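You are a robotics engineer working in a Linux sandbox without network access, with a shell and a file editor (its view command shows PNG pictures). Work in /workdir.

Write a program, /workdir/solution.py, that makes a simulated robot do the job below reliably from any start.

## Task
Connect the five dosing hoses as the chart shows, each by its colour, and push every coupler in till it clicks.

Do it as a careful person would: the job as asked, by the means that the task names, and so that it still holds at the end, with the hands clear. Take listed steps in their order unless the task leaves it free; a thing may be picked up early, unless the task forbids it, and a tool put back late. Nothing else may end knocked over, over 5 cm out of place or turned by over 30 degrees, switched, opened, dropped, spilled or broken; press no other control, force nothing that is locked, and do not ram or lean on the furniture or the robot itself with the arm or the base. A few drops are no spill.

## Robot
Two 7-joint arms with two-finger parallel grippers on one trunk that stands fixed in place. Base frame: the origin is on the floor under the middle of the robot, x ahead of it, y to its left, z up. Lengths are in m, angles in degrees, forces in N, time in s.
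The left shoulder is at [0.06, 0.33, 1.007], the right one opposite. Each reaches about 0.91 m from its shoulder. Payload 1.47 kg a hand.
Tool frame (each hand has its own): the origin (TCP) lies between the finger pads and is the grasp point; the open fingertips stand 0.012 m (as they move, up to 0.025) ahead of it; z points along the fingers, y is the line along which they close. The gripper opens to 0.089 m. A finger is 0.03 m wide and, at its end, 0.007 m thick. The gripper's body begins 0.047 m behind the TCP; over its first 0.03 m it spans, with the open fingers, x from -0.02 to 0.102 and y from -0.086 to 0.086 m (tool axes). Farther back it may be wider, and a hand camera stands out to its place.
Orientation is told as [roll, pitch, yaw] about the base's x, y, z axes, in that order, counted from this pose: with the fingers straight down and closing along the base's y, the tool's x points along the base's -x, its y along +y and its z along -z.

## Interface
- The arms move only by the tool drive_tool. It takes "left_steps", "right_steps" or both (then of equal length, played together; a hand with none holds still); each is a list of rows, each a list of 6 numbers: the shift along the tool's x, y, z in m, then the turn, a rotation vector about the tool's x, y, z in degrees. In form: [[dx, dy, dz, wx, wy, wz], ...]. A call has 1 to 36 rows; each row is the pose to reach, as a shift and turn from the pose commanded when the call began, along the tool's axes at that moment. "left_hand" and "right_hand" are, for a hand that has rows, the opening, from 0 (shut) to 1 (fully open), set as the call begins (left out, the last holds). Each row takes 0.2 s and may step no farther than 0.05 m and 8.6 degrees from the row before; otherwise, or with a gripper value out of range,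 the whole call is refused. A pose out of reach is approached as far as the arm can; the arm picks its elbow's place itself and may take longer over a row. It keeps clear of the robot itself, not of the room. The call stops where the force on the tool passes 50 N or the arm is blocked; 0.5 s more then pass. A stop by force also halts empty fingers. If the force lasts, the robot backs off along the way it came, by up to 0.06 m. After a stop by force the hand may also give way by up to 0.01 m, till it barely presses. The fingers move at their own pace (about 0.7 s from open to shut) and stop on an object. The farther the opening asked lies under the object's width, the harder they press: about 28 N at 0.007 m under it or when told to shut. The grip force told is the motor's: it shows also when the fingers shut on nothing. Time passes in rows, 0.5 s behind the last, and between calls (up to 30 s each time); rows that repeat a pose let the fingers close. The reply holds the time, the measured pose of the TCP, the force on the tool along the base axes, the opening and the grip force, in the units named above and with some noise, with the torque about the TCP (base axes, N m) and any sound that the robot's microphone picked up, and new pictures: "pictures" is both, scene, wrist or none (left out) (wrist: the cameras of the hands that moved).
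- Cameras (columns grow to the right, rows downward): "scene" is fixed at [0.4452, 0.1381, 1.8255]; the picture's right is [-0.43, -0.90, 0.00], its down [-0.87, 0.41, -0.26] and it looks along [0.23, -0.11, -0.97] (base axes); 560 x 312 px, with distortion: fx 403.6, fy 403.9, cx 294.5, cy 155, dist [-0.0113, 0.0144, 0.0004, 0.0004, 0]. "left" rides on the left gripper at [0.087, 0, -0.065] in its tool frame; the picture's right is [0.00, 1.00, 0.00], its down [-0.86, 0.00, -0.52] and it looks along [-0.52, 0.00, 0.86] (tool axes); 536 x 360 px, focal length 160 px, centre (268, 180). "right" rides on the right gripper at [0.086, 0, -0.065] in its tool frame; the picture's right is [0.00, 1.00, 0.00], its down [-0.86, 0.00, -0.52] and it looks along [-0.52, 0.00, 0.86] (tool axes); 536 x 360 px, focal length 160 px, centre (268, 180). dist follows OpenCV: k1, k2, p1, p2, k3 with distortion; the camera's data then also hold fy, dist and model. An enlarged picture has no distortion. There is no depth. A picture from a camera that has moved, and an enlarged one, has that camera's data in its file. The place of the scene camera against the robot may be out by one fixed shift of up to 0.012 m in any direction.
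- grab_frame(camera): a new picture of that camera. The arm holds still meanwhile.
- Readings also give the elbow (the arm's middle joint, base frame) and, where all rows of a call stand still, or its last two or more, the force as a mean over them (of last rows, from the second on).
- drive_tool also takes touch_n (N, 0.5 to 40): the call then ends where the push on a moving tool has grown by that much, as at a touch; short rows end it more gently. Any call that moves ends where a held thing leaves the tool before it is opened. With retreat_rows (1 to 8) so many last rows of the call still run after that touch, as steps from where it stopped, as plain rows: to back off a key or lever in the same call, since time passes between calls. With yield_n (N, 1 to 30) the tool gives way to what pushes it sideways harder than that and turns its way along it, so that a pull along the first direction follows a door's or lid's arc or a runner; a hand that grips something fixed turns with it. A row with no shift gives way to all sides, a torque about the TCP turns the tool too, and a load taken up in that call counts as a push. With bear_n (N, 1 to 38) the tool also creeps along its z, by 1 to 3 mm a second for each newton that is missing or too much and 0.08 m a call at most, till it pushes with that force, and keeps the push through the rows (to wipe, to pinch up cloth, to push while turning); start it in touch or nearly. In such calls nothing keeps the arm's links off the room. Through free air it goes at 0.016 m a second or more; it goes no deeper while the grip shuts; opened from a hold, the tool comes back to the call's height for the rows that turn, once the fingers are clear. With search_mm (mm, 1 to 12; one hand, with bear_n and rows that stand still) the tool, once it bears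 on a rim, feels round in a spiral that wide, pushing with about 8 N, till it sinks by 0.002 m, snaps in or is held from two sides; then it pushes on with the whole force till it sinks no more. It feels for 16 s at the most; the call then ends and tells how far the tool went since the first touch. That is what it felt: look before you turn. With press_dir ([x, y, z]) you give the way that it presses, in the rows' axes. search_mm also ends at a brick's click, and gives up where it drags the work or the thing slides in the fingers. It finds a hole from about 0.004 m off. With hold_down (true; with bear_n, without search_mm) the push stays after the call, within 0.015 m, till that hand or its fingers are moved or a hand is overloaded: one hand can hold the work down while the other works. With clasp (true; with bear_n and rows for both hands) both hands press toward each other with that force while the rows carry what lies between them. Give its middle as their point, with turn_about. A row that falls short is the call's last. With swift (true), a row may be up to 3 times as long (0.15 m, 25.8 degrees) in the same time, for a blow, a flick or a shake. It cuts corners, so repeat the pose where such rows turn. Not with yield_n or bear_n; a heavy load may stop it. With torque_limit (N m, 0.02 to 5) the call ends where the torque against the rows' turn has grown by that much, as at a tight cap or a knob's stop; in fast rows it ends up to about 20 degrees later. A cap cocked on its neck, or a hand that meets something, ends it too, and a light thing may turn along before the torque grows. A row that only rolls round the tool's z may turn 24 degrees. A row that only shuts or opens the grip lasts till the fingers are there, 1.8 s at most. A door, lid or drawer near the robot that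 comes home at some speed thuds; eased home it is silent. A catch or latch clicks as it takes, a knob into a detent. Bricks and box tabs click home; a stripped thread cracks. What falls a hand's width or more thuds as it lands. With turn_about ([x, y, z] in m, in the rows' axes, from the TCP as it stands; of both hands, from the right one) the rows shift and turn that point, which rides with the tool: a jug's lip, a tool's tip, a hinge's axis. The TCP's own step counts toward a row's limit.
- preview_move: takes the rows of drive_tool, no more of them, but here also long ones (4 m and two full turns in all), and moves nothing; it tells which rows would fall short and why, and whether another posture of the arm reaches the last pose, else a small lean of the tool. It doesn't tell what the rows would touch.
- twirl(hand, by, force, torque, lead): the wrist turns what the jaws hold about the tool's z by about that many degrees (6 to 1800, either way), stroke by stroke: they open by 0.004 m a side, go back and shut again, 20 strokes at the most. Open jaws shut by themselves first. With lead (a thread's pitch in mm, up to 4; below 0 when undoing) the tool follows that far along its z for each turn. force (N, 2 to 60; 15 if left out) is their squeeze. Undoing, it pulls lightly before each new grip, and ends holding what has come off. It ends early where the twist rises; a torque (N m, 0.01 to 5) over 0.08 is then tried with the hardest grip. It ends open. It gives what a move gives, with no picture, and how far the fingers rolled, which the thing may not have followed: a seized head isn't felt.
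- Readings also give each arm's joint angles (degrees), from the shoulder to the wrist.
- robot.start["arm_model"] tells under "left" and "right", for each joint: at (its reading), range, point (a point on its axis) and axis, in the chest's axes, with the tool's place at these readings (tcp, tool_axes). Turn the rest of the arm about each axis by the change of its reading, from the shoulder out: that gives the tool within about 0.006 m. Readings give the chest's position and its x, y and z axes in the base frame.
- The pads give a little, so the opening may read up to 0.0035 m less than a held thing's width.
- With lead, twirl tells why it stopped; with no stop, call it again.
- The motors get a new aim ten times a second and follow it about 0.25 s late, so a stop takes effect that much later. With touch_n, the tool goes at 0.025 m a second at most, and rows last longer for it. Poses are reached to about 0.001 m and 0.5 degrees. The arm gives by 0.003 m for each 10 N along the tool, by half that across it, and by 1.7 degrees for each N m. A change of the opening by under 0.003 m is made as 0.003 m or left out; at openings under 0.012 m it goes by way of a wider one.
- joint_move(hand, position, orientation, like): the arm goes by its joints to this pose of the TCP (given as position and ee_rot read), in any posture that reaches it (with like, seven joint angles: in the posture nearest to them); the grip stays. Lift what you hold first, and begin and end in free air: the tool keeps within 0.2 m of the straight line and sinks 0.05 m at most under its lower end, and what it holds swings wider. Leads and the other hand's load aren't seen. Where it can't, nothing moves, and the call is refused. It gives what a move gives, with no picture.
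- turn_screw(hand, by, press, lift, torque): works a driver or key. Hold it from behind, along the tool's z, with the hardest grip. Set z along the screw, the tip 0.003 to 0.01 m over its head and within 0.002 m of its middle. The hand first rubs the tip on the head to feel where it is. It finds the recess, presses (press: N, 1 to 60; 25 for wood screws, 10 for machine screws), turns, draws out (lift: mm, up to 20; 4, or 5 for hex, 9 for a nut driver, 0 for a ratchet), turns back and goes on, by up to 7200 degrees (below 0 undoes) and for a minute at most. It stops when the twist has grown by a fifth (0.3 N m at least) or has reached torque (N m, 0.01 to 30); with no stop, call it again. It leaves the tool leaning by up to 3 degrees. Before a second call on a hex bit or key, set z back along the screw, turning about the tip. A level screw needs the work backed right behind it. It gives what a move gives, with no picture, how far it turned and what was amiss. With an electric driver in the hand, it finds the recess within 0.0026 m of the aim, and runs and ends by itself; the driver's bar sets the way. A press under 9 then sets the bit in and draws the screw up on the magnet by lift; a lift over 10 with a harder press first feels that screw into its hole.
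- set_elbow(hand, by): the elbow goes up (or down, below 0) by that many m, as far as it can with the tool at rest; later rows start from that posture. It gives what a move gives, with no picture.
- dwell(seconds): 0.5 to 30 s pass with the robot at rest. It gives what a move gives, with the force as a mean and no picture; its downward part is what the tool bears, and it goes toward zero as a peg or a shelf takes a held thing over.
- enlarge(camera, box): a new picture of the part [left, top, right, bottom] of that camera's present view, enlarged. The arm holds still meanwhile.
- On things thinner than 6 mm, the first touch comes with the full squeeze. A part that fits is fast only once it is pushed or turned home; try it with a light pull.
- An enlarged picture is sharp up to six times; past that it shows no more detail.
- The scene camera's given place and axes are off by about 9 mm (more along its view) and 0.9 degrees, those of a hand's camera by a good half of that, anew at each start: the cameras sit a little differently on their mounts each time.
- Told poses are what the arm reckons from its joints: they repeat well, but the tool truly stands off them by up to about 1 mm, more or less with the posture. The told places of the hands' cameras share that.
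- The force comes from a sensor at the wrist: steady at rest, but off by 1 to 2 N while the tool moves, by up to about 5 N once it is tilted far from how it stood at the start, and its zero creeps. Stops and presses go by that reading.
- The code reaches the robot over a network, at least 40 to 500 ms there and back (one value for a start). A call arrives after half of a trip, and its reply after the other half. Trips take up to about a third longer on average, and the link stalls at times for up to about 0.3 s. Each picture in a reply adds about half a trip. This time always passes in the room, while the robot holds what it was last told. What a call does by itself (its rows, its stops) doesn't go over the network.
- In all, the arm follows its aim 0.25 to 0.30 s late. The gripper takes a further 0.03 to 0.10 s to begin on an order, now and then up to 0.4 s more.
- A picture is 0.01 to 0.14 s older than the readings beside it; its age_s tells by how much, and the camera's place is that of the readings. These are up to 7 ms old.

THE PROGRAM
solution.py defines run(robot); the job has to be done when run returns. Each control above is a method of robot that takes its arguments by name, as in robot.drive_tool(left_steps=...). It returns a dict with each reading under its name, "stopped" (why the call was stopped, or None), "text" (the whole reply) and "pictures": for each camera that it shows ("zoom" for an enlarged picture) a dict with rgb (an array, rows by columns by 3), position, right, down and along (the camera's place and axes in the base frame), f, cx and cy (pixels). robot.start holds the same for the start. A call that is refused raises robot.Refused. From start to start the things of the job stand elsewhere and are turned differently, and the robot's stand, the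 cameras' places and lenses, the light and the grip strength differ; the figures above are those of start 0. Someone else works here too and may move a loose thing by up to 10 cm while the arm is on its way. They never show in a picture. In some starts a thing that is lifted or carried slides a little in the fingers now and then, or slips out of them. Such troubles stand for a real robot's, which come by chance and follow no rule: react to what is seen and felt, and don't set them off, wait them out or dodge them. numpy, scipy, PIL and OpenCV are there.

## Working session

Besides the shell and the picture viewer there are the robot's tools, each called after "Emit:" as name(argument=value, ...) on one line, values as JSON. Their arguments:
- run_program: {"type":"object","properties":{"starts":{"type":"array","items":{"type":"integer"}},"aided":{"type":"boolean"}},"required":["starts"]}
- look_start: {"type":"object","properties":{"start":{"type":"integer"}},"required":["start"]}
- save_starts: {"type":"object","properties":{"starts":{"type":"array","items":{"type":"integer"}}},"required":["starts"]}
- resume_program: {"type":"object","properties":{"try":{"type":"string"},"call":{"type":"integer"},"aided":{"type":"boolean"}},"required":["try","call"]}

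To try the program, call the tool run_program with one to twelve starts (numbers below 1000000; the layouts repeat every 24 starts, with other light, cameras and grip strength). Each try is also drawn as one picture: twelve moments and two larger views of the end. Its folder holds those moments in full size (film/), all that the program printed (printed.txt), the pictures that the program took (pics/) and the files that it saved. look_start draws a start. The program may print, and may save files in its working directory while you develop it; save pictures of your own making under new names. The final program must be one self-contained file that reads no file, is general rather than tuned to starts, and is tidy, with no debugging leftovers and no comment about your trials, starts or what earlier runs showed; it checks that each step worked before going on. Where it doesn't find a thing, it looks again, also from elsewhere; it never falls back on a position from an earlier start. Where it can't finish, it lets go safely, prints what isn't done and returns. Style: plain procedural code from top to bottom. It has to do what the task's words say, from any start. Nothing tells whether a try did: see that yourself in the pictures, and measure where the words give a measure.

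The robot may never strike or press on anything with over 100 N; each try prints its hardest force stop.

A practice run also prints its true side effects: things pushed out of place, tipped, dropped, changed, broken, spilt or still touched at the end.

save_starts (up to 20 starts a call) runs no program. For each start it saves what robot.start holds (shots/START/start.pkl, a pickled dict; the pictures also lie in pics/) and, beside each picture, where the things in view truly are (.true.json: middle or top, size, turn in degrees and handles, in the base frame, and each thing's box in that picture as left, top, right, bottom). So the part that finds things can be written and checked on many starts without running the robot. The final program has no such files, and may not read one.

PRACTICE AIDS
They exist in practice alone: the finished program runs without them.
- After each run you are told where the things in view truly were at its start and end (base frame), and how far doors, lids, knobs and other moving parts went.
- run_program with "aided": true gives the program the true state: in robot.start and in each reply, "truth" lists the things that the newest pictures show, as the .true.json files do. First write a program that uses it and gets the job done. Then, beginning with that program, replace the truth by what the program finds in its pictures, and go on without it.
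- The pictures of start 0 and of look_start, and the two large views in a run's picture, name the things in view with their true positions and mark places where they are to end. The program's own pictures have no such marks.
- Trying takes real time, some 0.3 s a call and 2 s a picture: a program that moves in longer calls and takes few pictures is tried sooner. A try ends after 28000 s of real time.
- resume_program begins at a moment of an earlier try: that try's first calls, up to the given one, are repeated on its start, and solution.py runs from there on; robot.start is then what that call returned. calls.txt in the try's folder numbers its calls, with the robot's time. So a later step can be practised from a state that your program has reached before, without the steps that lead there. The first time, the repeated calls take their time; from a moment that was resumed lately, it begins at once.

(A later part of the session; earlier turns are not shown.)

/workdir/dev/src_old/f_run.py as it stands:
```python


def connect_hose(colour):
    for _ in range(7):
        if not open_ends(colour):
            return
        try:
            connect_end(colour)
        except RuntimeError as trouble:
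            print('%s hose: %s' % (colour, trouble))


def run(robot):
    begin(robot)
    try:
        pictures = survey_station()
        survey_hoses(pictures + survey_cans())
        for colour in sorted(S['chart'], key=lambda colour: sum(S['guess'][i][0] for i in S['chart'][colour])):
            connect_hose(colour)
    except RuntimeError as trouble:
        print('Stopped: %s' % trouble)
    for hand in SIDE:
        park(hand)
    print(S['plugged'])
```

```bash
cd /workdir && cat src/a_head.py src/b_move.py
```

```text
"""Connects the five dosing hoses as the chart shows and pushes every coupler home."""
from functools import lru_cache

import cv2
import numpy as np
from scipy import ndimage
from scipy.optimize import least_squares
from scipy.spatial.transform import Rotation as Rot

X, Y, Z = np.eye(3)
SIDE = {'left': 1, 'right': -1}
TOOL_DOWN = np.diag([-1.0, 1.0, -1.0])
HUES = {'yellow': (41, 72), 'blue': (211, 236), 'red': (-18, 11), 'purple': (252, 292), 'green': (115, 162)}

# A coupler, along its axis from its middle toward the nose: hose, ferrule, coloured hexagon, nose.
FERRULE_END, BODY_BACK, BODY_FRONT, NOSE_END = -0.027, -0.019, 0.013, 0.027
FLAT_RADIUS, CORNER_RADIUS = 0.008, 0.00924
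HEXAGON = [(BODY_BACK, 0.0055), (-0.0149, CORNER_RADIUS), (0.0115, CORNER_RADIUS), (BODY_FRONT, 0.0078)]
ROUND_RIMS = [(FERRULE_END, 0.003), (FERRULE_END, 0.0042), (BODY_BACK, 0.0048), (BODY_FRONT, 0.0036), (0.0261, 0.0031)]
PROFILE = np.array(ROUND_RIMS[:3] + HEXAGON + ROUND_RIMS[3:4] + [(0.025, 0.0036), (NOSE_END, 0.002), (NOSE_END, 0)])

# The fixed sockets from left to right (pump, injector block, water point), measured from the foot of the
# water point, and the solid parts of the dosing station as boxes in the same measure.
FIXED_SOCKETS = np.array([[-0.004, y, 0.0703] for y in (0.541, 0.469, 0.381, 0.309)]
                         + [[0.0, y, 0.0453] for y in (0.193, 0.140, 0.087)] + [[0.0, 0.0, 0.0703]])
TABLE = np.array([[-0.2, -0.07, -0.08], [0.45, 0.925, 0.0]])
FIXTURES = np.array([
    [[-0.040, 0.265, 0.0], [0.106, 0.585, 0.070]],    # pump
    [[0.035, 0.305, 0.0], [0.106, 0.545, 0.095]],     # its rotors
    [[-0.035, 0.060, 0.0], [0.025, 0.220, 0.045]],    # injector block
    [[0.025, 0.085, 0.0], [0.090, 0.195, 0.035]],     # its pipes
    [[-0.017, -0.012, 0.0], [0.017, 0.012, 0.070]],   # water point
    [[-0.012, -0.017, 0.0], [0.012, 0.017, 0.070]],
    [[0.130, -0.070, 0.0], [0.450, 0.600, 0.400]],    # room for the chart's stand
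    [[-0.250, 0.930, -0.5], [0.450, 1.500, 0.190]],   # the machine beside the table
])
CAN_HUES = [(41, 72), (190, 214)]   # the yellow can has socket 0, the blue can socket 1
CAN_HEIGHT = 0.156
CAN_BOXES = np.array([[[-0.034, -0.058, -0.156], [0.125, 0.058, -0.020]], [[-0.024, -0.024, -0.03], [0.024, 0.024, 0.0]],
                      [[0.030, -0.025, -0.03], [0.125, 0.025, 0.012]]])
PLUGGED_BOX = np.array([[-0.009, -0.009, 0.0], [0.009, 0.009, 0.055]])

# Pairs of places to look from: back, aside and up from the point looked at, and the pitch of the tool.
FRONT_VIEWS = (0.17, -0.07, 0.10, 26), (0.11, 0.07, 0.16, 22)
TOP_VIEWS = (0.13, -0.07, 0.16, 22), (0.02, 0.04, 0.22, 20)

FINGER_END = 0.025
PICK_GAP, RELEASE_GAP, FULL_GAP = 0.023, 0.03, 0.089
GRIP_OFFSET = 0.009   # the middle of a held coupler lies this far ahead of the middle of the pads
HOSE_OFFSETS = 0.045, 0.06, 0.075   # and this far where it is taken by its hose

# What is known so far: the robot's latest readings, the cameras' offsets, sockets, hoses.
S = {}


# ---------------------------------------------------------------- geometry

def unit(v):
    v = np.asarray(v, float)
    return v / np.linalg.norm(v, axis=-1, keepdims=True)


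def turn(axis, degrees):
    return Rot.from_rotvec(np.multiply.outer(np.radians(degrees), axis)).as_matrix()


def angle_between(a, b):
    return np.degrees(np.arccos(np.clip(np.sum(unit(a) * unit(b), -1), -1, 1)))


def tool_frame(roll, pitch, yaw):
    return Rot.from_euler('xyz', [roll, pitch, yaw], degrees=True).as_matrix() @ TOOL_DOWN


def grip_frame(axis, side, lean):
    """Tool axes for a coupler with this axis, taken from that side, the fingers leaning to its nose."""
    side = unit(side - np.dot(side, axis) * axis)
    cos, sin = np.cos(np.radians(lean)), np.sin(np.radians(lean))
    x, z = -axis * cos - side * sin, axis * sin - side * cos
    return np.column_stack([x, np.cross(z, x), z])


def holding_frame(held, axis, ahead):
    """Tool axes that give a held coupler this axis, with the fingers pointing about that way."""
    def triad(first, second):
        second = unit(second - np.dot(second, first) * first)
        return np.column_stack([first, second, np.cross(first, second)])
    return triad(axis, ahead) @ triad(held['axis'], Z).T


def between(start, end, share):
    """The pose that share of the way from one pose to another."""
    swing = Rot.from_matrix(start[1].T @ end[1]).as_rotvec()
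    return start[0] + share * (end[0] - start[0]), start[1] @ Rot.from_rotvec(share * swing).as_matrix()


def swing_between(a, b):
    return np.degrees(Rot.from_matrix(a.T @ b).magnitude())


# ---------------------------------------------------------------- the arms

def forward(hand, joints):
    """TCP places, tool axes, joint points and joint axes for rows of joint angles."""
    model = S['arm_model'][hand]
    change = np.radians(np.atleast_2d(joints) - model['at'])
    rot, shift = np.tile(np.eye(3), (len(change), 1, 1)), np.tile(S['chest'], (len(change), 1))
    points, axes = [], []
    for point, axis, angle in zip(np.array(model['point']), unit(model['axis']), change.T[:, :, None, None]):
        points.append(rot @ point + shift)
        axes.append(rot @ axis)
        skew = np.cross(np.eye(3), axis)
        rot = rot @ (np.eye(3) + np.sin(angle) * skew + (1 - np.cos(angle)) * skew @ skew)
        shift = points[-1] - rot @ point
    return rot @ model['tcp'] + shift, rot @ np.transpose(model['tool_axes']), np.stack(points, 1), np.stack(axes, 1)


def joint_limits(hand):
    low, high = np.transpose(S['arm_model'][hand]['range']) + [[4], [-4]]
    return np.maximum(low, [-120, -90, -80, 25, -85, -180, -180]), np.minimum(high, [120, 110, 80, 168, 85, 180, 180])


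def inverse(hand, places, frames):
    """Joint angles (elbow up, forearm little rolled) for tool poses, and their strain: inf where out of reach."""
    places, frames = np.reshape(places, (-1, 3)), np.reshape(frames, (-1, 3, 3))
    count = len(places)
    places, frames = np.tile(places, (2, 1)), np.tile(frames, (2, 1, 1))
    joints = np.repeat([[0.0, 20, 0, 100, 0, 55, 0], [0.0, 30, 0, 115, 0, -35, 0]], count, 0)
    low, high = joint_limits(hand)
    for left in np.linspace(1, 0, 40):
        place, frame, points, axes = forward(hand, joints)
        miss = np.hstack([places - place, 0.3 * Rot.from_matrix(frames @ frame.transpose(0, 2, 1)).as_rotvec()])
        slope = np.concatenate([np.cross(axes, place[:, None] - points), 0.3 * axes], 2)
        pull = (np.array([0, 0, 1, 0, 0.6, 0, 0]) * (0.08 * left ** 3 + 1e-4)) ** 2
        push = np.einsum('nij,nj->ni', slope, miss) - pull * np.radians(joints)
        slope[((joints <= low) & (push < 0)) | ((joints >= high) & (push > 0))] = 0
        push = np.einsum('nij,nj->ni', slope, miss) - pull * np.radians(joints)
        stiffness = slope @ slope.transpose(0, 2, 1) + np.diag(pull + 1e-4 * (left + 0.02))
        step = np.degrees(np.linalg.solve(stiffness, push[..., None])[..., 0])
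        joints = np.clip(joints + step / np.maximum(1, np.abs(step).max(1, keepdims=True) / 25), low, high)
    strain = (joints[:, 2] / 60) ** 2 + (joints[:, 4] / 80) ** 2
    strain += (np.clip(1 - np.minimum(joints - low, high - joints) / 15, 0, 1) ** 2).sum(1)
    strain[np.linalg.norm(miss, axis=1) > 0.001] = np.inf
    best = strain.reshape(2, count).argmin(0) * count + np.arange(count)
    return joints[best], strain[best]


def note(reply):
    S['now'].update(reply)
    return reply


def tool_pose(hand):
    return np.array(S['now'][hand + '_position'], float), tool_frame(*S['now'][hand + '_ee_rot'])


@lru_cache
def hand_spheres(gap):
    """Spheres (x, y, z, radius) in the tool frame along the edges of fingers, linkage, body and camera."""
    half = gap / 2
    finger = [[0.015, half, FINGER_END, 0], [0.015, half + 0.007, FINGER_END, 0], [0.015, half + 0.007, 0.016, 0],
              [0.015, half + 0.013, 0.014, 0], [0.015, half + 0.016, -0.022, 0.001],
              [0.019, 0.053 + 0.86 * min(half, 0.03), -0.045, 0.002], [0.022, 0.052, -0.065, 0.004],
              [0.04, 0.052, -0.15, 0.006]]
    edges = [np.multiply(finger, [x, y, 1, 1]) for x in (-1, 0, 1) for y in (-1, 1)]
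    edges += [[[x, -0.052, -0.048, 0.003], [x, 0.052, -0.048, 0.003]] for x in (-0.022, 0.022)]
    edges += [[[-0.057, y, -0.086, 0.005], [-0.057, y, -0.122, 0.005]] for y in (-0.03, 0, 0.03)]
    edges += [[[0.04, 0, -0.1, 0.012], [0.094, 0, -0.083, 0.024]], [[0, 0, -0.16, 0.052], [0, 0, -0.27, 0.052]]]
    spheres = []
    for edge in edges:
        for a, b in zip(np.array(edge[:-1]), np.array(edge[1:])):
            spheres += list(np.linspace(a, b, 2 + int(np.linalg.norm(b - a) / (0.012 + 3 * a[3]))))
    return np.unique(np.round(spheres, 5), axis=0)


def fixture_boxes():
    boxes = list(S['foot'] + FIXTURES)
    for socket in S['sockets'][:2]:
        boxes += list(socket + CAN_BOXES) if np.isfinite(socket).all() else []
    return boxes


def box_distance(points, boxes):
    """How far points lie from the nearest box; below zero inside one."""
    nearest = np.full(np.shape(points)[:-1], np.inf)
    for low, high in boxes:
        out = np.maximum(low - points, points - high)
        nearest = np.minimum(nearest, np.linalg.norm(np.maximum(out, 0), axis=-1) + np.minimum(out.max(-1), 0))
    return nearest


def clearance(points, radii):
    """For each row of spheres, the room to the table and the room to the things on it."""
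    things = fixture_boxes() + [S['sockets'][i] + PLUGGED_BOX for i in S['plugged']]
    return ((box_distance(points, [S['foot'] + TABLE]) - radii).min(-1), (box_distance(points, things) - radii).min(-1))


def hand_clearance(places, frames, gap, held=None):
    spheres = hand_spheres(gap)
    if held:
        spheres = np.vstack([spheres, [*held['centre'] + (NOSE_END - 0.004) * held['axis'], 0.004]])
    return clearance(np.reshape(places, (-1, 1, 3)) + spheres[:, :3] @ np.reshape(frames, (-1, 3, 3)).transpose(0, 2, 1),
                     spheres[:, 3])


def headroom(places, frames):
    """How high the open hand stands over the table behind its fingers, where it could sweep loose hoses along."""
    spheres = hand_spheres(RELEASE_GAP)
    spheres = spheres[spheres[:, 2] < -0.015]
    return (places[:, 2:] + frames[:, 2] @ spheres[:, :3].T - spheres[:, 3]).min(1) - S['foot'][2]


def forearm_clearance(hand, joints):
    points, axes = forward(hand, joints)[2:]
    wrist = points[:, 5:6] + axes[:, 5:6] * [[-0.03], [0.03]]
    return np.min(clearance(np.hstack([wrist, np.linspace(points[:, 5], points[:, 3], 5, axis=1)]), 0.052), 0)


def arm_clearance(hand, joints, gap):
    if 'foot' not in S:
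        return np.ones(len(joints))
    places, frames = forward(hand, joints)[:2]
    return np.min([*hand_clearance(places, frames, gap, S['held'].get(hand)), forearm_clearance(hand, joints)], 0)


def glide(hand, place, frame=None, gap=None, stride=0.04, **options):
    """A straight move of the tool; returns the reply."""
    start, axes = tool_pose(hand)
    swing = np.zeros(3) if frame is None else Rot.from_matrix(axes.T @ frame).as_rotvec(degrees=True)
    step = np.r_[axes.T @ (place - start), swing]
    count = int(min(35, 1 + max(np.linalg.norm(step[:3]) / stride, np.linalg.norm(swing) / 7)))
    rows = [(step * (i + 1) / count).tolist() for i in range(count)]
    if gap is not None:
        options[hand + '_hand'] = gap / FULL_GAP
    options[hand + '_steps'] = rows if 'touch_n' in options else rows + rows[-1:]
    reply = note(S['robot'].drive_tool(**options))
    if reply['stopped'] and 'touch_n' not in options:
        raise RuntimeError('the %s hand met something: %s' % (hand, reply['stopped']))
    return reply


def set_gap(hand, gap):
    note(S['robot'].drive_tool(**{hand + '_steps': [[0.0] * 6] * 2, hand + '_hand': gap / FULL_GAP}))
    return S['now'][hand + '_finger_gap']


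def shifted(hand, joints, place):
    """The posture with the TCP moved to a place by shoulder and elbow alone."""
    joints, free = np.array(joints, float), [0, 1, 3]
    for _ in range(8):
        (now,), _, (points,), (axes,) = forward(hand, joints)
        slope = np.cross(axes, now - points)[free]
        joints[free] += np.degrees(np.linalg.solve(slope @ slope.T + 1e-3 * np.eye(3), slope @ (place - now)))
    return np.clip(joints, *joint_limits(hand))


def hop(hand, goal, pose=None, stray=0.12, splits=3):
    """Goes by the joints to a posture, in as many hops as it takes to stay clear and near the straight line."""
    gap = S['now'][hand + '_finger_gap']
    path = np.linspace(S['now'][hand + '_joint angles'], goal, 15)
    places, frames = forward(hand, path)[:2]
    near = np.linalg.norm(places[:, None] - np.linspace(places[0], places[-1], 60), axis=2).min(1).max() < stray
    level = places[:, 2].min() > min(places[0, 2], places[-1, 2]) - min(0.03, stray / 2)
    room = arm_clearance(hand, path, gap)
    if (near and level and room.min() > min(0.025, room[0] - 0.004, room[-1] - 0.004)) or not splits:
        if room.min() < min(0.001, room[0] - 0.003, room[-1] - 0.003):
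            raise RuntimeError('no clear way for the %s arm' % hand)
        place, frame = pose or (places[-1], frames[-1])
        angles = Rot.from_matrix(frame @ TOOL_DOWN).as_euler('xyz', degrees=True)
        try:
            reply = note(S['robot'].joint_move(hand=hand, position=place.tolist(), orientation=angles.tolist(),
                                               like=goal.tolist()))
        except S['robot'].Refused:
            if not splits:
                return glide(hand, place, frame)
        else:
            if reply['stopped']:
                raise RuntimeError('the %s arm met something: %s' % (hand, reply['stopped']))
            return reply
    middles = [shifted(hand, path[7], (places[0] + places[-1]) / 2 + k * np.array([-0.006, 0, 0.012])) for k in range(8)]
    rooms = np.minimum(arm_clearance(hand, middles, gap), min(0.04, max(room[0], room[-1])))
    hop(hand, middles[rooms.argmax()], None, stray, splits - 1)
    return hop(hand, goal, pose, stray, splits - 1)


def travel(hand, place, frame, stray=0.12):
    (goal,), (strain,) = inverse(hand, place, frame)
    if not np.isfinite(strain):
        raise RuntimeError('the %s arm does not reach %s' % (hand, np.round(place, 2)))
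    hop(hand, goal, (np.array(place, float), frame), stray)


def facing(hand, place, pitch):
    """Tool axes that point straight away from the shoulder, raised by an angle from straight down, camera on top."""
    away = place - S['chest'] - S['arm_model'][hand]['point'][0]
    return tool_frame(0, pitch, 180 + np.degrees(np.arctan2(away[1], away[0])))


def park(hand):
    place = np.array([0.38, SIDE[hand] * 0.52, 1.06])
    if np.linalg.norm(tool_pose(hand)[0] - place) > 0.02:
        travel(hand, place, facing(hand, place, 15))


def use(hand):
    """Gets the other arm out of this one's way."""
    park('left' if hand == 'right' else 'right')
```

```bash
cd /workdir && cat src/c_see.py
```

```text
# ---------------------------------------------------------------- pictures

def project(picture, points):
    offset = np.asarray(points, float) - picture['position']
    depth = np.maximum(offset @ picture['along'], 1e-3)
    return np.stack([picture['cx'] - 0.5 + picture['f'] * (offset @ picture['right']) / depth,
                     picture['cy'] - 0.5 + picture['f'] * (offset @ picture['down']) / depth], -1)


def rays(picture, pixels):
    """Directions through pixels, each one metre deep along the view."""
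    slopes = (np.asarray(pixels, float) + 0.5 - [picture['cx'], picture['cy']]) / picture['f']
    return picture['along'] + slopes[..., :1] * picture['right'] + slopes[..., 1:] * picture['down']


def on_level(picture, pixels, height):
    ray = rays(picture, pixels)
    return picture['position'] + ray * (height - picture['position'][2]) / np.minimum(ray[..., 2:], -1e-3)


def sample(image, pixels):
    """Values of an image at pixels, zero outside of it."""
    return ndimage.map_coordinates(image, [pixels[..., 1], pixels[..., 0]], order=1, output=np.float32)


def in_view(picture, point, margin=5):
    size = np.array(picture['rgb'].shape[1::-1])
    return bool(np.all(np.abs(project(picture, point) - size / 2) < size / 2 - margin))


def remounted(picture, offset):
    """The picture with its camera shifted and turned on its mount."""
    axes = np.column_stack([picture['right'], picture['down'], picture['along']])
    right, down, along = (axes @ Rot.from_rotvec(offset[3:]).as_matrix()).T
    return dict(picture, position=picture['position'] + axes @ offset[:3], right=right, down=down, along=along)


def rejointed(picture, offsets):
    """The picture with each joint of its arm turned by a small angle."""
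    points, axes = picture['joints']
    rot = Rot.from_rotvec(offsets @ axes).as_matrix()
    return dict(picture, position=picture['position'] + offsets @ np.cross(axes, picture['position'] - points),
                **{key: rot @ picture[key] for key in ('right', 'down', 'along')})


def colour_cast(rgb):
    pixels = rgb[::4, ::4].reshape(-1, 3).astype(np.float32) + 1
    greys = pixels[(pixels.max(1) > 110) & (pixels.max(1) < 246) & (pixels.min(1) > 0.75 * pixels.max(1))]
    return np.median(greys / greys.mean(1, keepdims=True), 0) if len(greys) > 100 else np.ones(3, np.float32)


def wide_picture(hand, corrected=True):
    picture = dict(S['robot'].grab_frame(camera=hand)['pictures'][hand], hand=hand)
    S['cast'][hand] = picture['cast'] = colour_cast(picture['rgb'])
    S['lens'][hand] = picture, tool_pose(hand)
    picture['joints'] = [part[0] for part in forward(hand, S['now'][hand + '_joint angles'])[2:]]
    return remounted(picture, S['mount'][hand]) if corrected else picture


def close_picture(hand, point, zoom):
    """An enlarged picture around a point in the room."""
    last, (old_place, old_frame) = S['lens'][hand]
    place, frame = tool_pose(hand)
    column, row = project(remounted(last, S['mount'][hand]), old_place + old_frame @ frame.T @ (point - place))
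    height, width = last['rgb'].shape[:2]
    left = int(np.clip(column - width / zoom / 2, 0, width - width / zoom))
    top = int(np.clip(row - height / zoom / 2, 0, height - height / zoom))
    reply = S['robot'].enlarge(camera=hand, box=[left, top, left + int(width / zoom), top + int(height / zoom)])
    return remounted(dict(reply['pictures']['zoom'], hand=hand, cast=S['cast'][hand]), S['mount'][hand])


def colour_mask(picture, hues):
    if 'hsv' not in picture:
        balanced = cv2.GaussianBlur(picture['rgb'] / (255 * picture['cast']), (0, 0), 0.6).astype(np.float32)
        picture['hsv'] = cv2.cvtColor(balanced, cv2.COLOR_RGB2HSV)
    hue, saturation, value = np.moveaxis(picture['hsv'], 2, 0)
    return ((hue - hues[0]) % 360 < hues[1] - hues[0]) & (saturation > 0.29) & (saturation * value > 0.05)


def patch(picture, point, size=200, grain=0.0005):
    """The picture redrawn as if its camera looked straight at a point, with a fixed size of pixel there."""
    along = unit(point - picture['position'])
    right = unit(np.cross(picture['down'], along))
    view = dict(position=picture['position'], along=along, right=right, down=np.cross(along, right), cx=size / 2,
                cy=size / 2, f=np.linalg.norm(point - picture['position']) / grain, grain=grain, cast=picture['cast'])
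    pixels = project(picture, view['position'] + rays(view, np.moveaxis(np.mgrid[:size, :size][::-1], 0, 2)))
    return dict(view, rgb=cv2.remap(picture['rgb'], pixels.astype(np.float32), None, cv2.INTER_CUBIC))


# ---------------------------------------------------------------- sockets

def socket_pixels(picture, height, low, high):
    """Pixels and scores of small dark or glinting discs on a level, between two corners on it."""
    xs, ys = np.meshgrid(np.arange(low[0], high[0], 0.001), np.arange(low[1], high[1], 0.001), indexing='ij')
    pixels = project(picture, np.stack([xs, ys, np.full_like(xs, height)], -1)).astype(np.float32)
    grey = cv2.remap(picture['rgb'], pixels, None, cv2.INTER_CUBIC).max(2).astype(np.float32)
    core, soft = cv2.GaussianBlur(grey, (0, 0), 1.4), cv2.GaussianBlur(grey, (0, 0), 0.8)
    ring = np.stack([np.roll(soft, np.round(7 * np.array([np.cos(t), np.sin(t)])).astype(int), (0, 1))
                     for t in np.arange(12) * np.pi / 6])
    darkest, usual, brightest = ring.min(0), np.median(ring, 0), ring.max(0)
    score = (np.maximum(darkest - core, core - brightest) - 0.3 * (brightest - darkest)) / (np.maximum(usual, core) + 25)
    peaks = (score == ndimage.maximum_filter(score, 9)) & (score > 0.12)
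    di, dj = np.mgrid[-6:7, -6:7]
    found = []
    for i, j in np.argwhere(peaks[8:-8, 8:-8]) + 8:
        share = (grey[i - 6:i + 7, j - 6:j + 7] - usual[i, j]) / (core[i, j] - usual[i, j])
        weight = np.clip(share - 0.35, 0, 0.5) * (di ** 2 + dj ** 2 <= 36) + 1e-9
        shift = 0.001 * np.array([(weight * di).sum(), (weight * dj).sum()]) / weight.sum()
        spot = np.array([xs[i, j] + shift[0], ys[i, j] + shift[1], height])
        if angle_between(picture['position'] - spot, Z) < 60:
            found.append([*project(picture, spot), score[i, j]])
    return np.reshape(found, (-1, 3))


def locate_station(pictures):
    """Finds the row of fixed sockets in uncorrected pictures, and with it how the hand cameras sit on their mounts."""
    spots = [socket_pixels(picture, 0.8, (0.6, -0.7), (0.9, 0.45))[:, :2] for picture in pictures]
    best = (0, None)
    for height in np.arange(0.70, 0.785, 0.01):
        feet = np.vstack([on_level(picture, pixels, height + socket[2]) - socket
                          for picture, pixels in zip(pictures, spots) for socket in FIXED_SOCKETS])
        votes = [np.exp(-np.sum((feet - foot) ** 2, 1) / 0.009 ** 2).sum() for foot in feet]
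        if votes and max(votes) > best[0]:
            best = max(votes), feet[np.argmax(votes)]
    if best[1] is None:
        return False

    def unpack(values):
        mounts, offsets = {'left': values[4:10], 'right': values[17:23]}, {'left': values[10:17], 'right': values[23:]}
        views = [rejointed(remounted(view, mounts[view['hand']]), offsets[view['hand']]) for view in pictures]
        return values[:3] + FIXED_SOCKETS @ turn(Z, np.degrees(values[3])).T, mounts, views

    def misses(values):
        sockets, _, views = unpack(values)
        seen = [(project(views[k], sockets[i]) - pixel) / 0.3 for k, i, pixel in sights]
        return np.r_[np.ravel(seen), values[3:] / spread]

    spread = np.r_[0.005, np.tile([0.005, 0.005, 0.008] + [0.007] * 3 + [0.001] * 7, 2)]
    values = np.r_[best[1], np.zeros(len(spread))]
    for tolerance in (0.018, 0.006, 0.003):
        sockets, mounts, views = unpack(values)
        sights = []
        for k, i in np.ndindex(len(views), len(sockets)):
            gaps = np.linalg.norm(on_level(views[k], spots[k], sockets[i, 2]) - sockets[i], axis=1)
            if len(gaps) and gaps.min() < tolerance:
                sights.append((k, i, spots[k][gaps.argmin()]))
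        values = least_squares(misses, values, loss='soft_l1', x_scale=0.001, max_nfev=40).x
    seen_by = np.bincount([k for k, _, _ in sights], minlength=len(pictures))
    good_views = [picture['hand'] for picture, count in zip(pictures, seen_by) if count >= 2]
    if len({i for _, i, _ in sights}) < 7 or min(good_views.count(picture['hand']) for picture in pictures) < 3:
        return False
    S['foot'] = values[:3]
    S['sockets'][2:], S['mount'], _ = unpack(values)
    return True


def can_socket(picture, index):
    """The socket in the white cap of a can, or None."""
    height, foot = S['foot'][2] + CAN_HEIGHT, S['foot']
    paint = colour_mask(picture, CAN_HUES[index]).astype(np.float32)
    white = (picture['hsv'][..., 1] < 0.22).astype(np.float32) * (picture['hsv'][..., 2] > 0.35)
    circle = turn(Z, np.arange(0, 360, 15.0)) @ X
    best = (0.0, None)
    for *pixel, score in socket_pixels(picture, height, foot[:2] + [-0.2, 0.45], foot[:2] + [0.25, 1.0]):
        spot = on_level(picture, pixel, height)
        cap = sample(white, project(picture, spot + 0.015 * circle)).mean()
        can = sample(paint, project(picture, spot + 0.036 * circle - 0.022 * Z)).mean()
        if cap > 0.8 and can > 0.4 and score > best[0]:
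            best = score, spot
    return best[1]


# ---------------------------------------------------------------- the chart

def chart_headings(picture):
    """For the largest blue patches ahead, one of which heads the chart: the pixel under it and its width."""
    blue = colour_mask(picture, HUES['blue'])[:len(picture['rgb']) // 2].astype(np.uint8)
    patches = cv2.connectedComponentsWithStats(cv2.morphologyEx(blue, cv2.MORPH_CLOSE, np.ones((3, 3))))[2][1:]
    return [((left + width / 2, top + width / 2), width)
            for left, top, width, _, _ in sorted(patches, key=lambda stats: -stats[4])[:2] if width > 40]


def read_chart(picture):
    """For each colour its two sockets, counted from the left: the chart's lines as they leave the row of terminals."""
    labels = sum((k + 1) * colour_mask(picture, hues).astype(np.uint8) for k, hues in enumerate(HUES.values()))
    height, width = labels.shape
    votes = {}
    for slope in np.arange(-0.4, 0.4, 0.012):
        sheared = cv2.warpAffine(labels, np.array([[1, 0, 0], [-slope, 1, slope * width / 2]]), (width, height),
                                 flags=cv2.INTER_NEAREST)
        for row in sheared[np.all([(sheared == k + 1).any(1) for k in range(len(HUES))], 0)]:
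            edges = np.flatnonzero(np.diff(row, prepend=0, append=0))
            strokes = [(row[a], (a + b) / 2) for a, b in zip(edges[:-1], edges[1:]) if row[a] and 2 <= b - a <= 12]
            for k in range(len(strokes) - 9):
                colours, columns = zip(*strokes[k:k + 10])
                gaps = np.diff(columns)
                if all(colours.count(c) == 2 for c in colours) and gaps.max() < 2 * gaps.min():
                    votes[colours] = votes.get(colours, 0) + 1
    order = max(votes, key=votes.get, default=None)
    if order is None or votes[order] < max(4, 0.8 * sum(votes.values())):
        return None
    return {colour: [i for i, c in enumerate(order) if c == k + 1] for k, colour in enumerate(HUES)}


# ---------------------------------------------------------------- couplers

def ring(radius, along, count=6):
    angles = np.arange(count) * 2 * np.pi / count
    return np.column_stack([radius * np.cos(angles), radius * np.sin(angles), np.full(count, along)])


BODY = np.vstack([ring(radius, along) for along, radius in HEXAGON])
FERRULE = np.vstack([ring(0.005, BODY_BACK, 8), ring(0.0045, FERRULE_END, 8)])
NOSE = np.vstack([ring(0.0038, BODY_FRONT, 8), ring(0.0038, NOSE_END, 8)])
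HOSE_STUB = np.vstack([ring(0.003, FERRULE_END, 8), ring(0.003, FERRULE_END - 0.016, 8)])


def axes_along(axis):
    """Axes for a coupler, the last toward its nose."""
    across = unit(np.cross(Z + 1e-6 * X, axis))
    return np.column_stack([np.cross(across, axis), across, axis])


def coupler_patch(picture, centre, colour):
    view = patch(picture, centre)
    mask = cv2.morphologyEx(colour_mask(view, HUES[colour]).astype(np.uint8), cv2.MORPH_CLOSE, np.ones((3, 3)))
    inside, outside = (cv2.distanceTransform(m, cv2.DIST_L2, 5) for m in (mask, 1 - mask))
    depth = np.clip(inside - outside + 0.5 - mask, -30, 30) * view['grain']
    return dict(view, mask=mask > 0, depth=cv2.GaussianBlur(depth, (0, 0), 1))


def silhouette(view, centre, axes, parts):
    """An image of convex parts of a coupler, painted in the given order with the given values."""
    image = np.zeros(view['mask'].shape, np.uint8)
    for corners, value in parts:
        outline = cv2.convexHull(np.round(8 * project(view, centre + corners @ axes.T)).astype(np.int32))
        cv2.fillConvexPoly(image, outline, value, shift=3)
    return image


def likeness(view, centre, axes):
    """How well a coupler so placed explains the colour in and just around its outline, from 0 to 1."""
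    parts = [(NOSE, 0), (BODY, 1), (FERRULE, 0), (HOSE_STUB, 1)]
    drawn = silhouette(view, centre, axes, parts if axes[:, 2] @ view['along'] > 0 else parts[::-1])
    around = cv2.dilate(drawn, np.ones((15, 15), np.uint8)) > 0
    return (view['mask'] & (drawn > 0)).sum() / max(1, ((view['mask'] & around) | (drawn > 0)).sum())


def outline_points(view, centre, axes):
    """Points of the hexagon, in its own axes, that lie on its free outline."""
    hull = BODY[cv2.convexHull(project(view, centre + BODY @ axes.T).astype(np.float32), returnPoints=False)[:, 0]]
    points = np.vstack([np.linspace(a, b, 2 + int(np.linalg.norm(b - a) / 0.004))[:-1]
                        for a, b in zip(hull, np.roll(hull, -1, 0))])
    behind = axes[:, 2] @ view['along'] > 0
    cover = silhouette(view, centre, axes, [(FERRULE, 1), (HOSE_STUB, 1)] if behind else [(NOSE, 1), (HOSE_STUB, 1)])
    return points[sample(cv2.dilate(cover, np.ones((3, 3), np.uint8)), project(view, centre + points @ axes.T)) < 0.5]


def placed(centre, axes, **more):
    return dict(centre=centre, axes=axes, axis=axes[:, 2], **more)


def fit_outline(views, centre, axis):
    """Moves a coupler till its outline lies on the edge of its colour."""
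    def moved(values):
        return centre + values[:3], Rot.from_rotvec(values[3:]).as_matrix() @ axes_along(axis)

    def misses(values):
        place, turned = moved(values)
        edges = [sample(view['depth'], project(view, place + points @ turned.T)) for view, points in zip(views, outlines)]
        edges = np.concatenate(edges) / 0.0006
        return np.r_[np.sign(edges) * np.sqrt(np.log1p(edges ** 2)), values[:3] / 0.01, values[3:] / 0.7]

    def slopes(values):
        return np.column_stack([(misses(values + step) - misses(values - step)) / (2 * step.sum())
                                for step in np.diag([1e-4] * 3 + [6e-3] * 3)])

    values = np.zeros(6)
    for _ in range(3):
        outlines = [outline_points(view, *moved(values)) for view in views]
        values = least_squares(misses, values, slopes, x_scale=[0.001] * 3 + [0.06] * 3, max_nfev=8).x
    return placed(*moved(values), match=np.mean([likeness(view, *moved(values)) for view in views]))


@lru_cache
def edge_marks():
    """Points on the edges of a coupler, in its own axes, and the way the edge runs at each."""
    rims = [*BODY.reshape(4, 6, 3)[1:], *(ring(radius, along, 14) for along, radius in ROUND_RIMS)]
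    lines = [*zip(BODY[:12], BODY[6:18]), *(line for rim in rims for line in zip(rim, np.roll(rim, 1, 0)))]
    marks = [(point, unit(b - a)) for a, b in lines
             for point in np.linspace(a, b, 3 + 2 * int(np.linalg.norm(b - a) / 0.0028))[1::2]]
    return np.transpose(marks, (1, 0, 2))


def visible_marks(view, centre, axes):
    """The marks that the coupler itself does not hide."""
    points, ways = edge_marks()
    sights = points + np.geomspace(0.0005, 0.035, 14)[:, None, None] * unit((view['position'] - centre) @ axes - points)
    to_flats = np.abs(sights[..., :2] @ ring(CORNER_RADIUS / FLAT_RADIUS, 0, 12)[1:6:2, :2].T).max(-1)
    on_hexagon = (sights[..., 2] > BODY_BACK) & (sights[..., 2] < BODY_FRONT)
    outward = np.where(on_hexagon, to_flats, np.linalg.norm(sights[..., :2], axis=-1))
    seen = (outward > np.interp(sights[..., 2], *PROFILE.T) - 0.00005).all(0)
    return points[seen], ways[seen]


def edge_image(view):
    """For each pixel the direction of its edge as a tensor, faint edges made as strong as sharp ones."""
    image = np.log(cv2.GaussianBlur(view['rgb'].astype(np.float32), (0, 0), 1) + 25)
    across, down = (cv2.Sobel(image, -1, *way, scale=1 / 8) for way in ((1, 0), (0, 1)))
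    tensor = np.dstack([(down * down).sum(2), -2 * (across * down).sum(2), (across * across).sum(2)])
    return tensor / (cv2.dilate(tensor[..., 0] + tensor[..., 2], np.ones((5, 5))) + 0.008 ** 2)[..., None]


def edge_support(view, image, centres, axes):
    """For rows of like poses, how much of the coupler's edges lies on edges of the picture."""
    points, ways = visible_marks(view, centres.mean(0), axes.mean(0))
    points, ways = centres[:, None] + points @ axes.transpose(0, 2, 1), ways @ axes.transpose(0, 2, 1)
    pixels = project(view, points)
    dx, dy = np.moveaxis(project(view, points + view['grain'] * ways) - pixels, 2, 0)
    tensor, length = cv2.remap(image, pixels.astype(np.float32), None, cv2.INTER_LINEAR), np.hypot(dx, dy) + 1e-6
    return ((tensor[..., 0] * dx * dx + tensor[..., 1] * dx * dy + tensor[..., 2] * dy * dy) / length - 0.15 * length).sum(1)


def fit_edges(pictures, colour, coupler, trust_axes, shifts, turns):
    """Moves a coupler till its edges lie on those in the pictures; shifts and turns tell how far it may well be off."""
    views = [patch(picture, coupler['centre'], 260, 0.0003) for picture in pictures]
    images = [edge_image(view) for view in views]
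    stages = [[cv2.GaussianBlur(image, (0, 0), blur) for image in images] for blur in np.geomspace(1.5, 0.4, 8)]
    random, fits = np.random.default_rng(len(S['tried'])), []
    for roll in range(0, 60, 10):
        values = random.normal(size=(2000, 7)) * random.choice([1, 1, 2], (2000, 1))
        for stage in stages:
            centres = coupler['centre'] + values[:, :3] * shifts @ trust_axes.T
            axes = (Rot.from_rotvec(values[:, 3:6] * turns @ trust_axes.T, degrees=True).as_matrix()
                    @ coupler['axes'] @ turn(Z, roll + 3 * values[:, 6]))
            merits = sum(edge_support(view, image, centres, axes) for view, image in zip(views, stage))
            merits = (merits - 0.1 * (values[:, :6] ** 2).sum(1)) / len(views)
            order = np.argsort(-merits)[:10]
            scatter = random.multivariate_normal(np.zeros(7), 0.3 * np.cov(values[order].T) + 0.003 * np.eye(7), 110)
            values = np.vstack([values[order], np.tile(values[order], (11, 1)) + scatter])
        fits.append(placed(centres[order[:5]].mean(0), Rot.from_matrix(axes[order[:5]]).mean().as_matrix(), edges=merits.max()))
    best = max(fits, key=lambda fit: fit['edges'])
    matches = [likeness(coupler_patch(picture, best['centre'], colour), best['centre'], best['axes']) for picture in pictures]
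    return dict(best, match=np.mean(matches))


def certainty(fit):
    """How well edges and colour together bear a fit out: about 1.7 for a coupler in plain view, under 1 for none."""
    return fit['edges'] / 40 + fit['match']


def outline_fits(pictures, colour, centre):
    """Rough poses of a coupler of this colour near a point, from pictures taken at different places, the best first."""
    views = [coupler_patch(picture, centre, colour) for picture in pictures]
    steps = np.arange(150) + 0.5
    heights = 1 - 2 * steps / len(steps)
    ways = np.column_stack([*(np.sqrt(1 - heights ** 2) * [np.cos(2.4 * steps), np.sin(2.4 * steps)]), heights])
    scores = np.array([sum(likeness(view, centre + 0.003 * way, axes_along(way)) for view in views) for way in ways])
    first = ways[scores.argmax()]
    second = ways[np.where(angle_between(ways, first) > 50, scores, 0).argmax()]
    return sorted((fit_outline(views, centre + 0.003 * way, way) for way in (first, second)), key=lambda fit: -fit['match'])


def measure_coupler(pictures, colour, centre):
    """The pose of a coupler of this colour near a point, from enlarged pictures."""
    rough = outline_fits(pictures, colour, centre)
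    fits = [fit_edges(pictures, colour, fit, np.eye(3), [0.0008] * 3, [3.5] * 3) for fit in rough
            if fit['match'] > max(0.5, rough[0]['match'] - 0.12)]
    return max(fits, key=lambda fit: fit['edges'], default=dict(rough[0], edges=0))


def thick_spots(picture, colour):
    """Pixels where this colour is thicker than a hose and thinner than a can, with half the thickness in pixels."""
    mask = cv2.resize(colour_mask(picture, HUES[colour]).astype(np.uint8), None, fx=2, fy=2)
    thickness = cv2.distanceTransform(cv2.morphologyEx(mask, cv2.MORPH_CLOSE, np.ones((3, 3))), cv2.DIST_L2, 5) / 2
    expected = FLAT_RADIUS * picture['f'] / (picture['position'][2] - S['foot'][2])
    smooth = cv2.GaussianBlur(thickness ** 2, (0, 0), 1.6 * expected)
    peaks = (smooth == cv2.dilate(smooth, np.ones((int(4 * expected),) * 2))) & (smooth > 0)
    peaks = np.argwhere(peaks & (thickness > 0.3 * expected) & (thickness < 3 * expected))
    return (peaks[:, ::-1] - 0.5) / 2, thickness[peaks[:, 0], peaks[:, 1]]


def could_be_loose(point):
    low, high = S['foot'] + TABLE
    return (np.all(point > low - [0.08, 0.06, 0.05]) and np.all(point < high + [-0.2, 0.02, 0.22])
            and box_distance(point, fixture_boxes()) > 0.002
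            and all(np.linalg.norm(point - S['sockets'][i] - 0.016 * Z) > 0.014 for i in S['plugged']))


def coupler_spots(pictures, colour, wanted):
    """Wanted places where pictures from at least two sides show a lump of this colour, the best seen first."""
    spots = [(k, ray, half / picture['f']) for k, picture in enumerate(pictures)
             for pixels, halves in [thick_spots(picture, colour)] for ray, half in zip(rays(picture, pixels), halves)]
    crossings = []
    for n, (k, ray, half) in enumerate(spots):
        for j, other, other_half in spots[:n]:
            if j != k and 12 < angle_between(ray, other) < 110:
                eye, other_eye = pictures[k]['position'], pictures[j]['position']
                depths = np.linalg.lstsq(np.column_stack([ray, -other]), other_eye - eye, rcond=None)[0]
                a, b, radii = eye + depths[0] * ray, other_eye + depths[1] * other, depths * [half, other_half]
                if np.linalg.norm(a - b) < 0.007 and 0.0048 < radii.min() and radii.max() < 0.014:
                    crossings.append((a + b) / 2)
    crossings = np.reshape([point for point in crossings if wanted(point)], (-1, 3))
    found = []
    while len(crossings):
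        close = np.linalg.norm(crossings[:, None] - crossings, axis=2) < 0.01
        found.append(np.median(crossings[close[close.sum(1).argmax()]], 0))
        crossings = crossings[np.linalg.norm(crossings - found[-1], axis=1) > 0.02]
    return found
```

```bash
cd /workdir && cat src/d_task.py src/f_run.py
```

```text
# ---------------------------------------------------------------- looking round

def survey_station():
    """Each hand looks at the sockets from several sides, till the row is found and its camera is checked against it."""
    pictures = []
    for hand in ('right', 'left'):
        use(hand)
        side = SIDE[hand]
        middle = S['foot'][1] + 0.57 if hand == 'left' else -0.2
        for shift in (0.0, 0.1, -0.1, None):
            if shift is None:
                raise RuntimeError('the sockets of the dosing station were not found')
            for x, y, z, pitch, roll in ((0.62, -0.06, 1.0, 0, -95), (0.62, -0.02, 1.0, 0, 85),
                                         (0.66, -0.03, 1.02, 25, 0), (0.6, -0.06, 0.96, 72, 0)):
                place = np.array([x, middle + side * (y + shift), z])
                travel(hand, place, facing(hand, place, pitch) @ turn(Z, -side * roll))
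                pictures.append(wide_picture(hand, corrected=False))
            if locate_station(pictures):
                break
        if hand == 'right':
            survey_chart()
    return [remounted(picture, S['mount'][picture['hand']]) for picture in pictures]


def survey_chart():
    for y, back in ((0.32, 0.13), (0.42, 0.15), (0.2, 0.15), (0.32, 0.2)):
        place = S['foot'] + [-back, y, 0.24]
        travel('right', place, facing('right', place, 72))
        picture = wide_picture('right')
        for pixel, width in chart_headings(picture):
            zoom = max(1, 0.8 * picture['rgb'].shape[1] / width)
            S['chart'] = read_chart(close_picture('right', picture['position'] + rays(picture, pixel), zoom))
            if S['chart']:
                return
    raise RuntimeError('the chart could not be read')


def survey_cans(indices):
    """Finds the sockets of these cans, each in two pictures that agree; returns the pictures."""
    use('left')
    pictures, seen = [], {index: [] for index in indices}
    for x, y in ((-0.10, 0.74), (-0.17, 0.72), (-0.12, 0.62), (-0.12, 0.84), (-0.21, 0.80), (-0.06, 0.70), (-0.06, 0.82)):
        place = S['foot'] + [x, y, 0.30]
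        travel('left', place, facing('left', place, 25))
        pictures.append(wide_picture('left'))
        for index in list(seen):
            spot = can_socket(pictures[-1], index)
            if spot is None:
                continue
            seen[index].append(spot)
            alike = [other for other in seen[index] if np.linalg.norm(spot - other) < 0.004]
            if len(alike) > 1:
                S['sockets'][index] = np.mean(alike, 0)
                del seen[index]
        if not seen:
            return pictures
    raise RuntimeError('the socket of a can was not found')


def lying_ends(pictures, colour):
    """The places of the couplers of a hose that lies on the table, from left to right."""
    lying = coupler_spots(pictures, colour, lambda p: could_be_loose(p) and abs(p[2] - S['foot'][2] - FLAT_RADIUS) < 0.008)
    ends = lying[:1] + [spot for spot in lying if np.linalg.norm(spot - lying[0]) > 0.15][:1]
    return sorted(ends, key=lambda spot: -spot[1])


def survey_hoses(pictures):
    """Notes for each socket roughly where the coupler lies that belongs there, and the length of each hose."""
    for colour, pair in S['chart'].items():
        ends = lying_ends(pictures, colour)
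        for y in (0.75, 0.4, 0.05):
            if len(ends) < 2:
                point = S['foot'] + [-0.07, y, 0.02]
                pictures = pictures + look_at(handier(point), point, TOP_VIEWS)[0]
                ends = lying_ends(pictures, colour)
        S['length'][colour] = np.linalg.norm(ends[0] - ends[1]) - 0.046 if len(ends) == 2 else 0.3
        ends = ends or S['sockets'][pair] * [1, 1, 0] + [-0.1, 0, S['foot'][2]]
        S['guess'].update(zip(pair, (ends[0], ends[-1])))


def handier(*points):
    """The hand that has less far to reach."""
    def reach(hand):
        return np.linalg.norm(np.subtract(points, S['chest'] + S['arm_model'][hand]['point'][0]), axis=1).max()
    return min(SIDE, key=reach)


def vantage(hand, point, back, aside, up, pitch):
    """Takes the hand to a clear place in front of a point, from where its camera looks down at it."""
    start = np.array([min(point[0] - back, S['foot'][0] - 0.07), point[1] + aside, max(point[2], S['foot'][2]) + up])
    places = start + np.outer(np.arange(12), 0.02 * Z)
    frames = np.array([facing(hand, place, pitch) for place in places])
    good = (inverse(hand, places, frames)[1] < 0.6) & (np.min(hand_clearance(places, frames, PICK_GAP), 0) > 0.04)
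    travel(hand, places[good.argmax()], frames[good.argmax()])


def look_at(hand, point, views):
    """Wide and enlarged pictures of a place from several sides."""
    use(hand)
    wide, close = [], []
    for view in views:
        vantage(hand, point, *view)
        wide.append(wide_picture(hand))
        close.append(close_picture(hand, point, 3.5))
    return wide, close


def find_coupler(hand, colour, guess):
    """Looks for a loose coupler near a guess, then along the table; returns its pose and the wide pictures of it."""
    stations = sorted((S['foot'] + [-0.07, y, 0.02] for y in np.arange(0.03, 0.9, 0.2)), key=lambda p: abs(p[1] - guess[1]))
    looks = [(hand, guess, FRONT_VIEWS), (hand, guess, TOP_VIEWS)] + [(handier(p), p, TOP_VIEWS) for p in stations]
    aims, finds = [guess], []
    while looks and not any(sure > 1.35 for sure, _, _ in finds):
        hand, point, views = looks.pop(0)
        wide, close = look_at(hand, point, views)
        for spot in sorted(coupler_spots(wide, colour, could_be_loose), key=lambda p: np.linalg.norm(p - point))[:8]:
            near = np.linalg.norm(spot - point) < 0.08 and all(in_view(picture, spot, 60) for picture in close)
            coupler = measure_coupler(close, colour, spot) if near else outline_fits(wide, colour, spot)[0]
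            if near and certainty(coupler) > 1.2 and could_be_loose(coupler['centre']):
                finds.append((certainty(coupler), settled(coupler), wide))
                if certainty(coupler) > 1.35:
                    break
            if coupler['match'] > 0.55 and len(aims) < 6 and np.linalg.norm(spot - aims, axis=1).min() > 0.03:
                aims.append(spot)
                hand = hand if abs(spot[1] - point[1]) < 0.15 else handier(spot)
                looks[:0] = [(hand, spot, FRONT_VIEWS), (hand, spot, TOP_VIEWS)]
                break
    if not finds:
        raise RuntimeError('no loose %s coupler was found' % colour)
    return max(finds, key=lambda find: find[0])[1:]


def settled(coupler):
    """A coupler that is seen to lie on the table lies level, and on a flat of its hexagon at the lowest."""
    centre, lowest = coupler['centre'], S['foot'][2] + FLAT_RADIUS
    if abs(coupler['axis'][2]) > 0.1 or centre[2] > lowest + 0.002:
        return coupler
    levelling = Rot.align_vectors([unit(coupler['axis'] * [1, 1, 0])], [coupler['axis']])[0].as_matrix()
    return dict(coupler, **placed(np.r_[centre[:2], max(centre[2], lowest)], levelling @ coupler['axes']))


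def seen_seated(pictures, index):
    """Whether the pictures show the coupler standing in its socket; a can may have been moved with it."""
    def in_socket(point):
        offset = point - S['sockets'][index] - BODY_FRONT * Z
        return np.linalg.norm(offset[:2]) < (0.12 if index < len(CAN_HUES) else 0.007) and -0.006 < offset[2] < 0.012
    return bool(coupler_spots(pictures, S['plugged'][index], in_socket))


def strike_off(index):
    """Counts a plugged coupler as loose again."""
    del S['plugged'][index]
    S['guess'][index] = S['sockets'][index] + BODY_FRONT * Z


def inspect_sockets():
    """Looks at every plugged socket again and strikes off those whose coupler is not there.

    A coupler hardly shows against a can of its own colour, so there the socket must be seen to be empty."""
    pictures = []
    for index in sorted(S['plugged'], reverse=True):
        socket = S['sockets'][index]
        for views in ((0.19, -0.06, 0.03, 45), (0.17, 0.06, 0.06, 35)), FRONT_VIEWS:
            if not seen_seated(pictures, index):
                pictures = look_at(handier(socket), socket, views)[0]
        empty = index >= len(CAN_HUES) or any(can_socket(picture, index) is not None for picture in pictures)
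        if empty and not seen_seated(pictures, index):
            strike_off(index)


# ---------------------------------------------------------------- the job

def open_sockets(colour):
    return [index for index in S['chart'][colour] if index not in S['plugged']]


def first_socket(colour):
    """The socket to begin with: the one for which the rest of the hose is drawn after, not pushed ahead."""
    def cost(index, other, side):
        rest = S['sockets'][index, 1] + side * 0.78 * S['length'][colour]
        low, high = S['foot'][1] + TABLE[:, 1]
        shove, overhang = max(0, side * (rest - S['guess'][other][1])), max(0, low + 0.05 - rest, rest - high + 0.05)
        return shove + 3 * overhang + 0.8 * max(0, S['guess'][index][0] - S['foot'][0] + 0.11)

    left, right = S['chart'][colour]
    return left if cost(left, right, -1) < cost(right, left, 1) else right


def best_grip(coupler, pictures, colour, lean_costs, offsets=(GRIP_OFFSET,)):
    grips = [plan_grip(hand, coupler, pictures, colour, leans, offset)
             for hand, leans in lean_costs.items() if leans for offset in offsets]
    return min(grips, key=lambda grip: grip['cost'] + 30 * grip.get('offset', 0), default=dict(cost=np.inf))


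def choose_grip(colour, index, coupler, pictures, drawing):
    """A grip, and whether it serves to plug the coupler in. Each try at the same place is made in another way."""
    tries_here = sum(np.linalg.norm(place - coupler['centre']) < 0.006 for place in S['found']) % 3
    S['found'].append(coupler['centre'])
    if tries_here == 0 and not drawing:
        grip = best_grip(coupler, pictures, colour, {hand: plugging_leans(hand, coupler, S['sockets'][index]) for hand in SIDE})
        if grip['cost'] < 6 and grip['depth'] > 0.0025:
            return grip, True
    any_lean = dict.fromkeys(SIDE, {lean: abs(lean) / 30 for lean in range(-30, 41, 10)})
    for offsets in [(GRIP_OFFSET,), HOSE_OFFSETS][tries_here == 2:]:
        grip = best_grip(coupler, pictures, colour, any_lean, offsets)
        if grip['cost'] < 9:
            return grip, False
    raise RuntimeError('the fingers have no room at the %s coupler' % colour)


def bring_end(colour, index, coupler, pictures, grip, direct, drawing):
    """Takes a coupler and plugs it in; where it cannot be taken well, lays it where it can."""
    hand = grip['hand']
    take(grip, colour, coupler, 0.001 if direct else -0.004)
    try:
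        lift(hand, 0.03)
        if grip['offset'] == GRIP_OFFSET:
            check_hold(hand, colour)
        if direct and well_held(S['held'][hand], 0.0005):
            plug_in(hand, colour, index)
        else:
            put_down(hand, colour, index, pictures, 0.15 if drawing else 0.02)
    except RuntimeError:
        if hand in S['held']:
            S['guess'][index] = np.r_[held_coupler(hand)['centre'][:2], S['foot'][2] + FLAT_RADIUS]
            if set_gap(hand, 0) > 0.0015:
                put_down(hand, colour, index, pictures, 0.08)
        raise
    finally:
        if hand in S['held']:
            let_go(hand)


def next_end(colour):
    """The socket whose coupler is to be taken, and whether that is to draw the other one out of a tight place.

    For that a coupler is pulled out again, though not from a can, which might tip."""
    stuck, free = S['stuck'], open_sockets(colour)
    other = sum(S['chart'][colour]) - stuck if stuck in free else None
    if other in S['plugged'] and other >= len(CAN_HUES):
        strike_off(other)
    if other is not None and other not in S['plugged']:
        return other, True
    return (free[0] if len(free) == 1 else first_socket(colour)), False


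def connect_end(colour):
    """One try at the next end of a hose."""
    pair, (index, drawing) = S['chart'][colour], next_end(colour)
    if index < len(CAN_HUES):
        survey_cans([index])
    S['stuck'] = index
    coupler, pictures = find_coupler(handier(S['guess'][index], S['sockets'][index]), colour, S['guess'][index])
    if len(open_sockets(colour)) == 2 and np.linalg.norm(coupler['centre'] - S['guess'][index]) > 0.12 and abs(coupler['axis'][1]) > 0.5:
        S['stuck'] = index = pair[int(coupler['axis'][1] < 0)]
    socket, other = S['sockets'][index], sum(pair) - index
    S['guess'][index] = coupler['centre']
    grip, direct = choose_grip(colour, index, coupler, pictures, drawing)
    S['stuck'] = None
    bring_end(colour, index, coupler, pictures, grip, direct, drawing)
    if index in S['plugged']:
        way = unit((S['guess'][other] - socket) * [1, 1, 0])
        S['guess'][other] = np.r_[(socket + 0.8 * S['length'][colour] * way)[:2], S['foot'][2] + 0.02]
    elif drawing:
        S['guess'][other] = S['guess'][other] + S['guess'][index] - coupler['centre']


def connect_hose(colour):
    for _ in range(9):
        if not open_sockets(colour):
            return
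        try:
            connect_end(colour)
        except RuntimeError as trouble:
            print('%s hose: %s' % (colour, trouble))


def hose_order():
    """First the hose whose sockets lie closest together, as its free end swings over the others; then back to front."""
    colours = sorted(S['chart'], key=lambda colour: -sum(S['guess'][index][0] for index in S['chart'][colour]))
    first = min(colours, key=lambda colour: np.ptp(S['sockets'][S['chart'][colour], 1]))
    return sorted(colours, key=lambda colour: colour != first)


def begin(robot):
    S.clear()
    S.update(robot=robot, now=dict(robot.start), arm_model=robot.start['arm_model'], plugged={}, cast={}, lens={},
             chest=np.array(robot.start['chest position']), sockets=np.full((10, 3), np.nan), held={}, guess={},
             length={}, tried=[], found=[], stuck=None, chart=None, mount={hand: np.zeros(6) for hand in SIDE})


def run(robot):
    begin(robot)
    try:
        pictures = survey_station()
        survey_hoses(pictures + survey_cans(range(len(CAN_HUES))))
        order = hose_order()
        for _ in range(3):
            for colour in order:
                connect_hose(colour)
            inspect_sockets()
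            if len(S['plugged']) == len(S['sockets']):
                break
    except (RuntimeError, robot.Refused) as trouble:
        print('Stopped: %s' % trouble)
    for hand in SIDE:
        try:
            park(hand)
        except (RuntimeError, robot.Refused) as trouble:
            print('The %s hand was not drawn back: %s' % (hand, trouble))
    undone = [colour for colour in HUES if not S['chart'] or open_sockets(colour)]
    print('Not fully connected: %s.' % ', '.join(undone) if undone else 'All five hoses are connected.')
```

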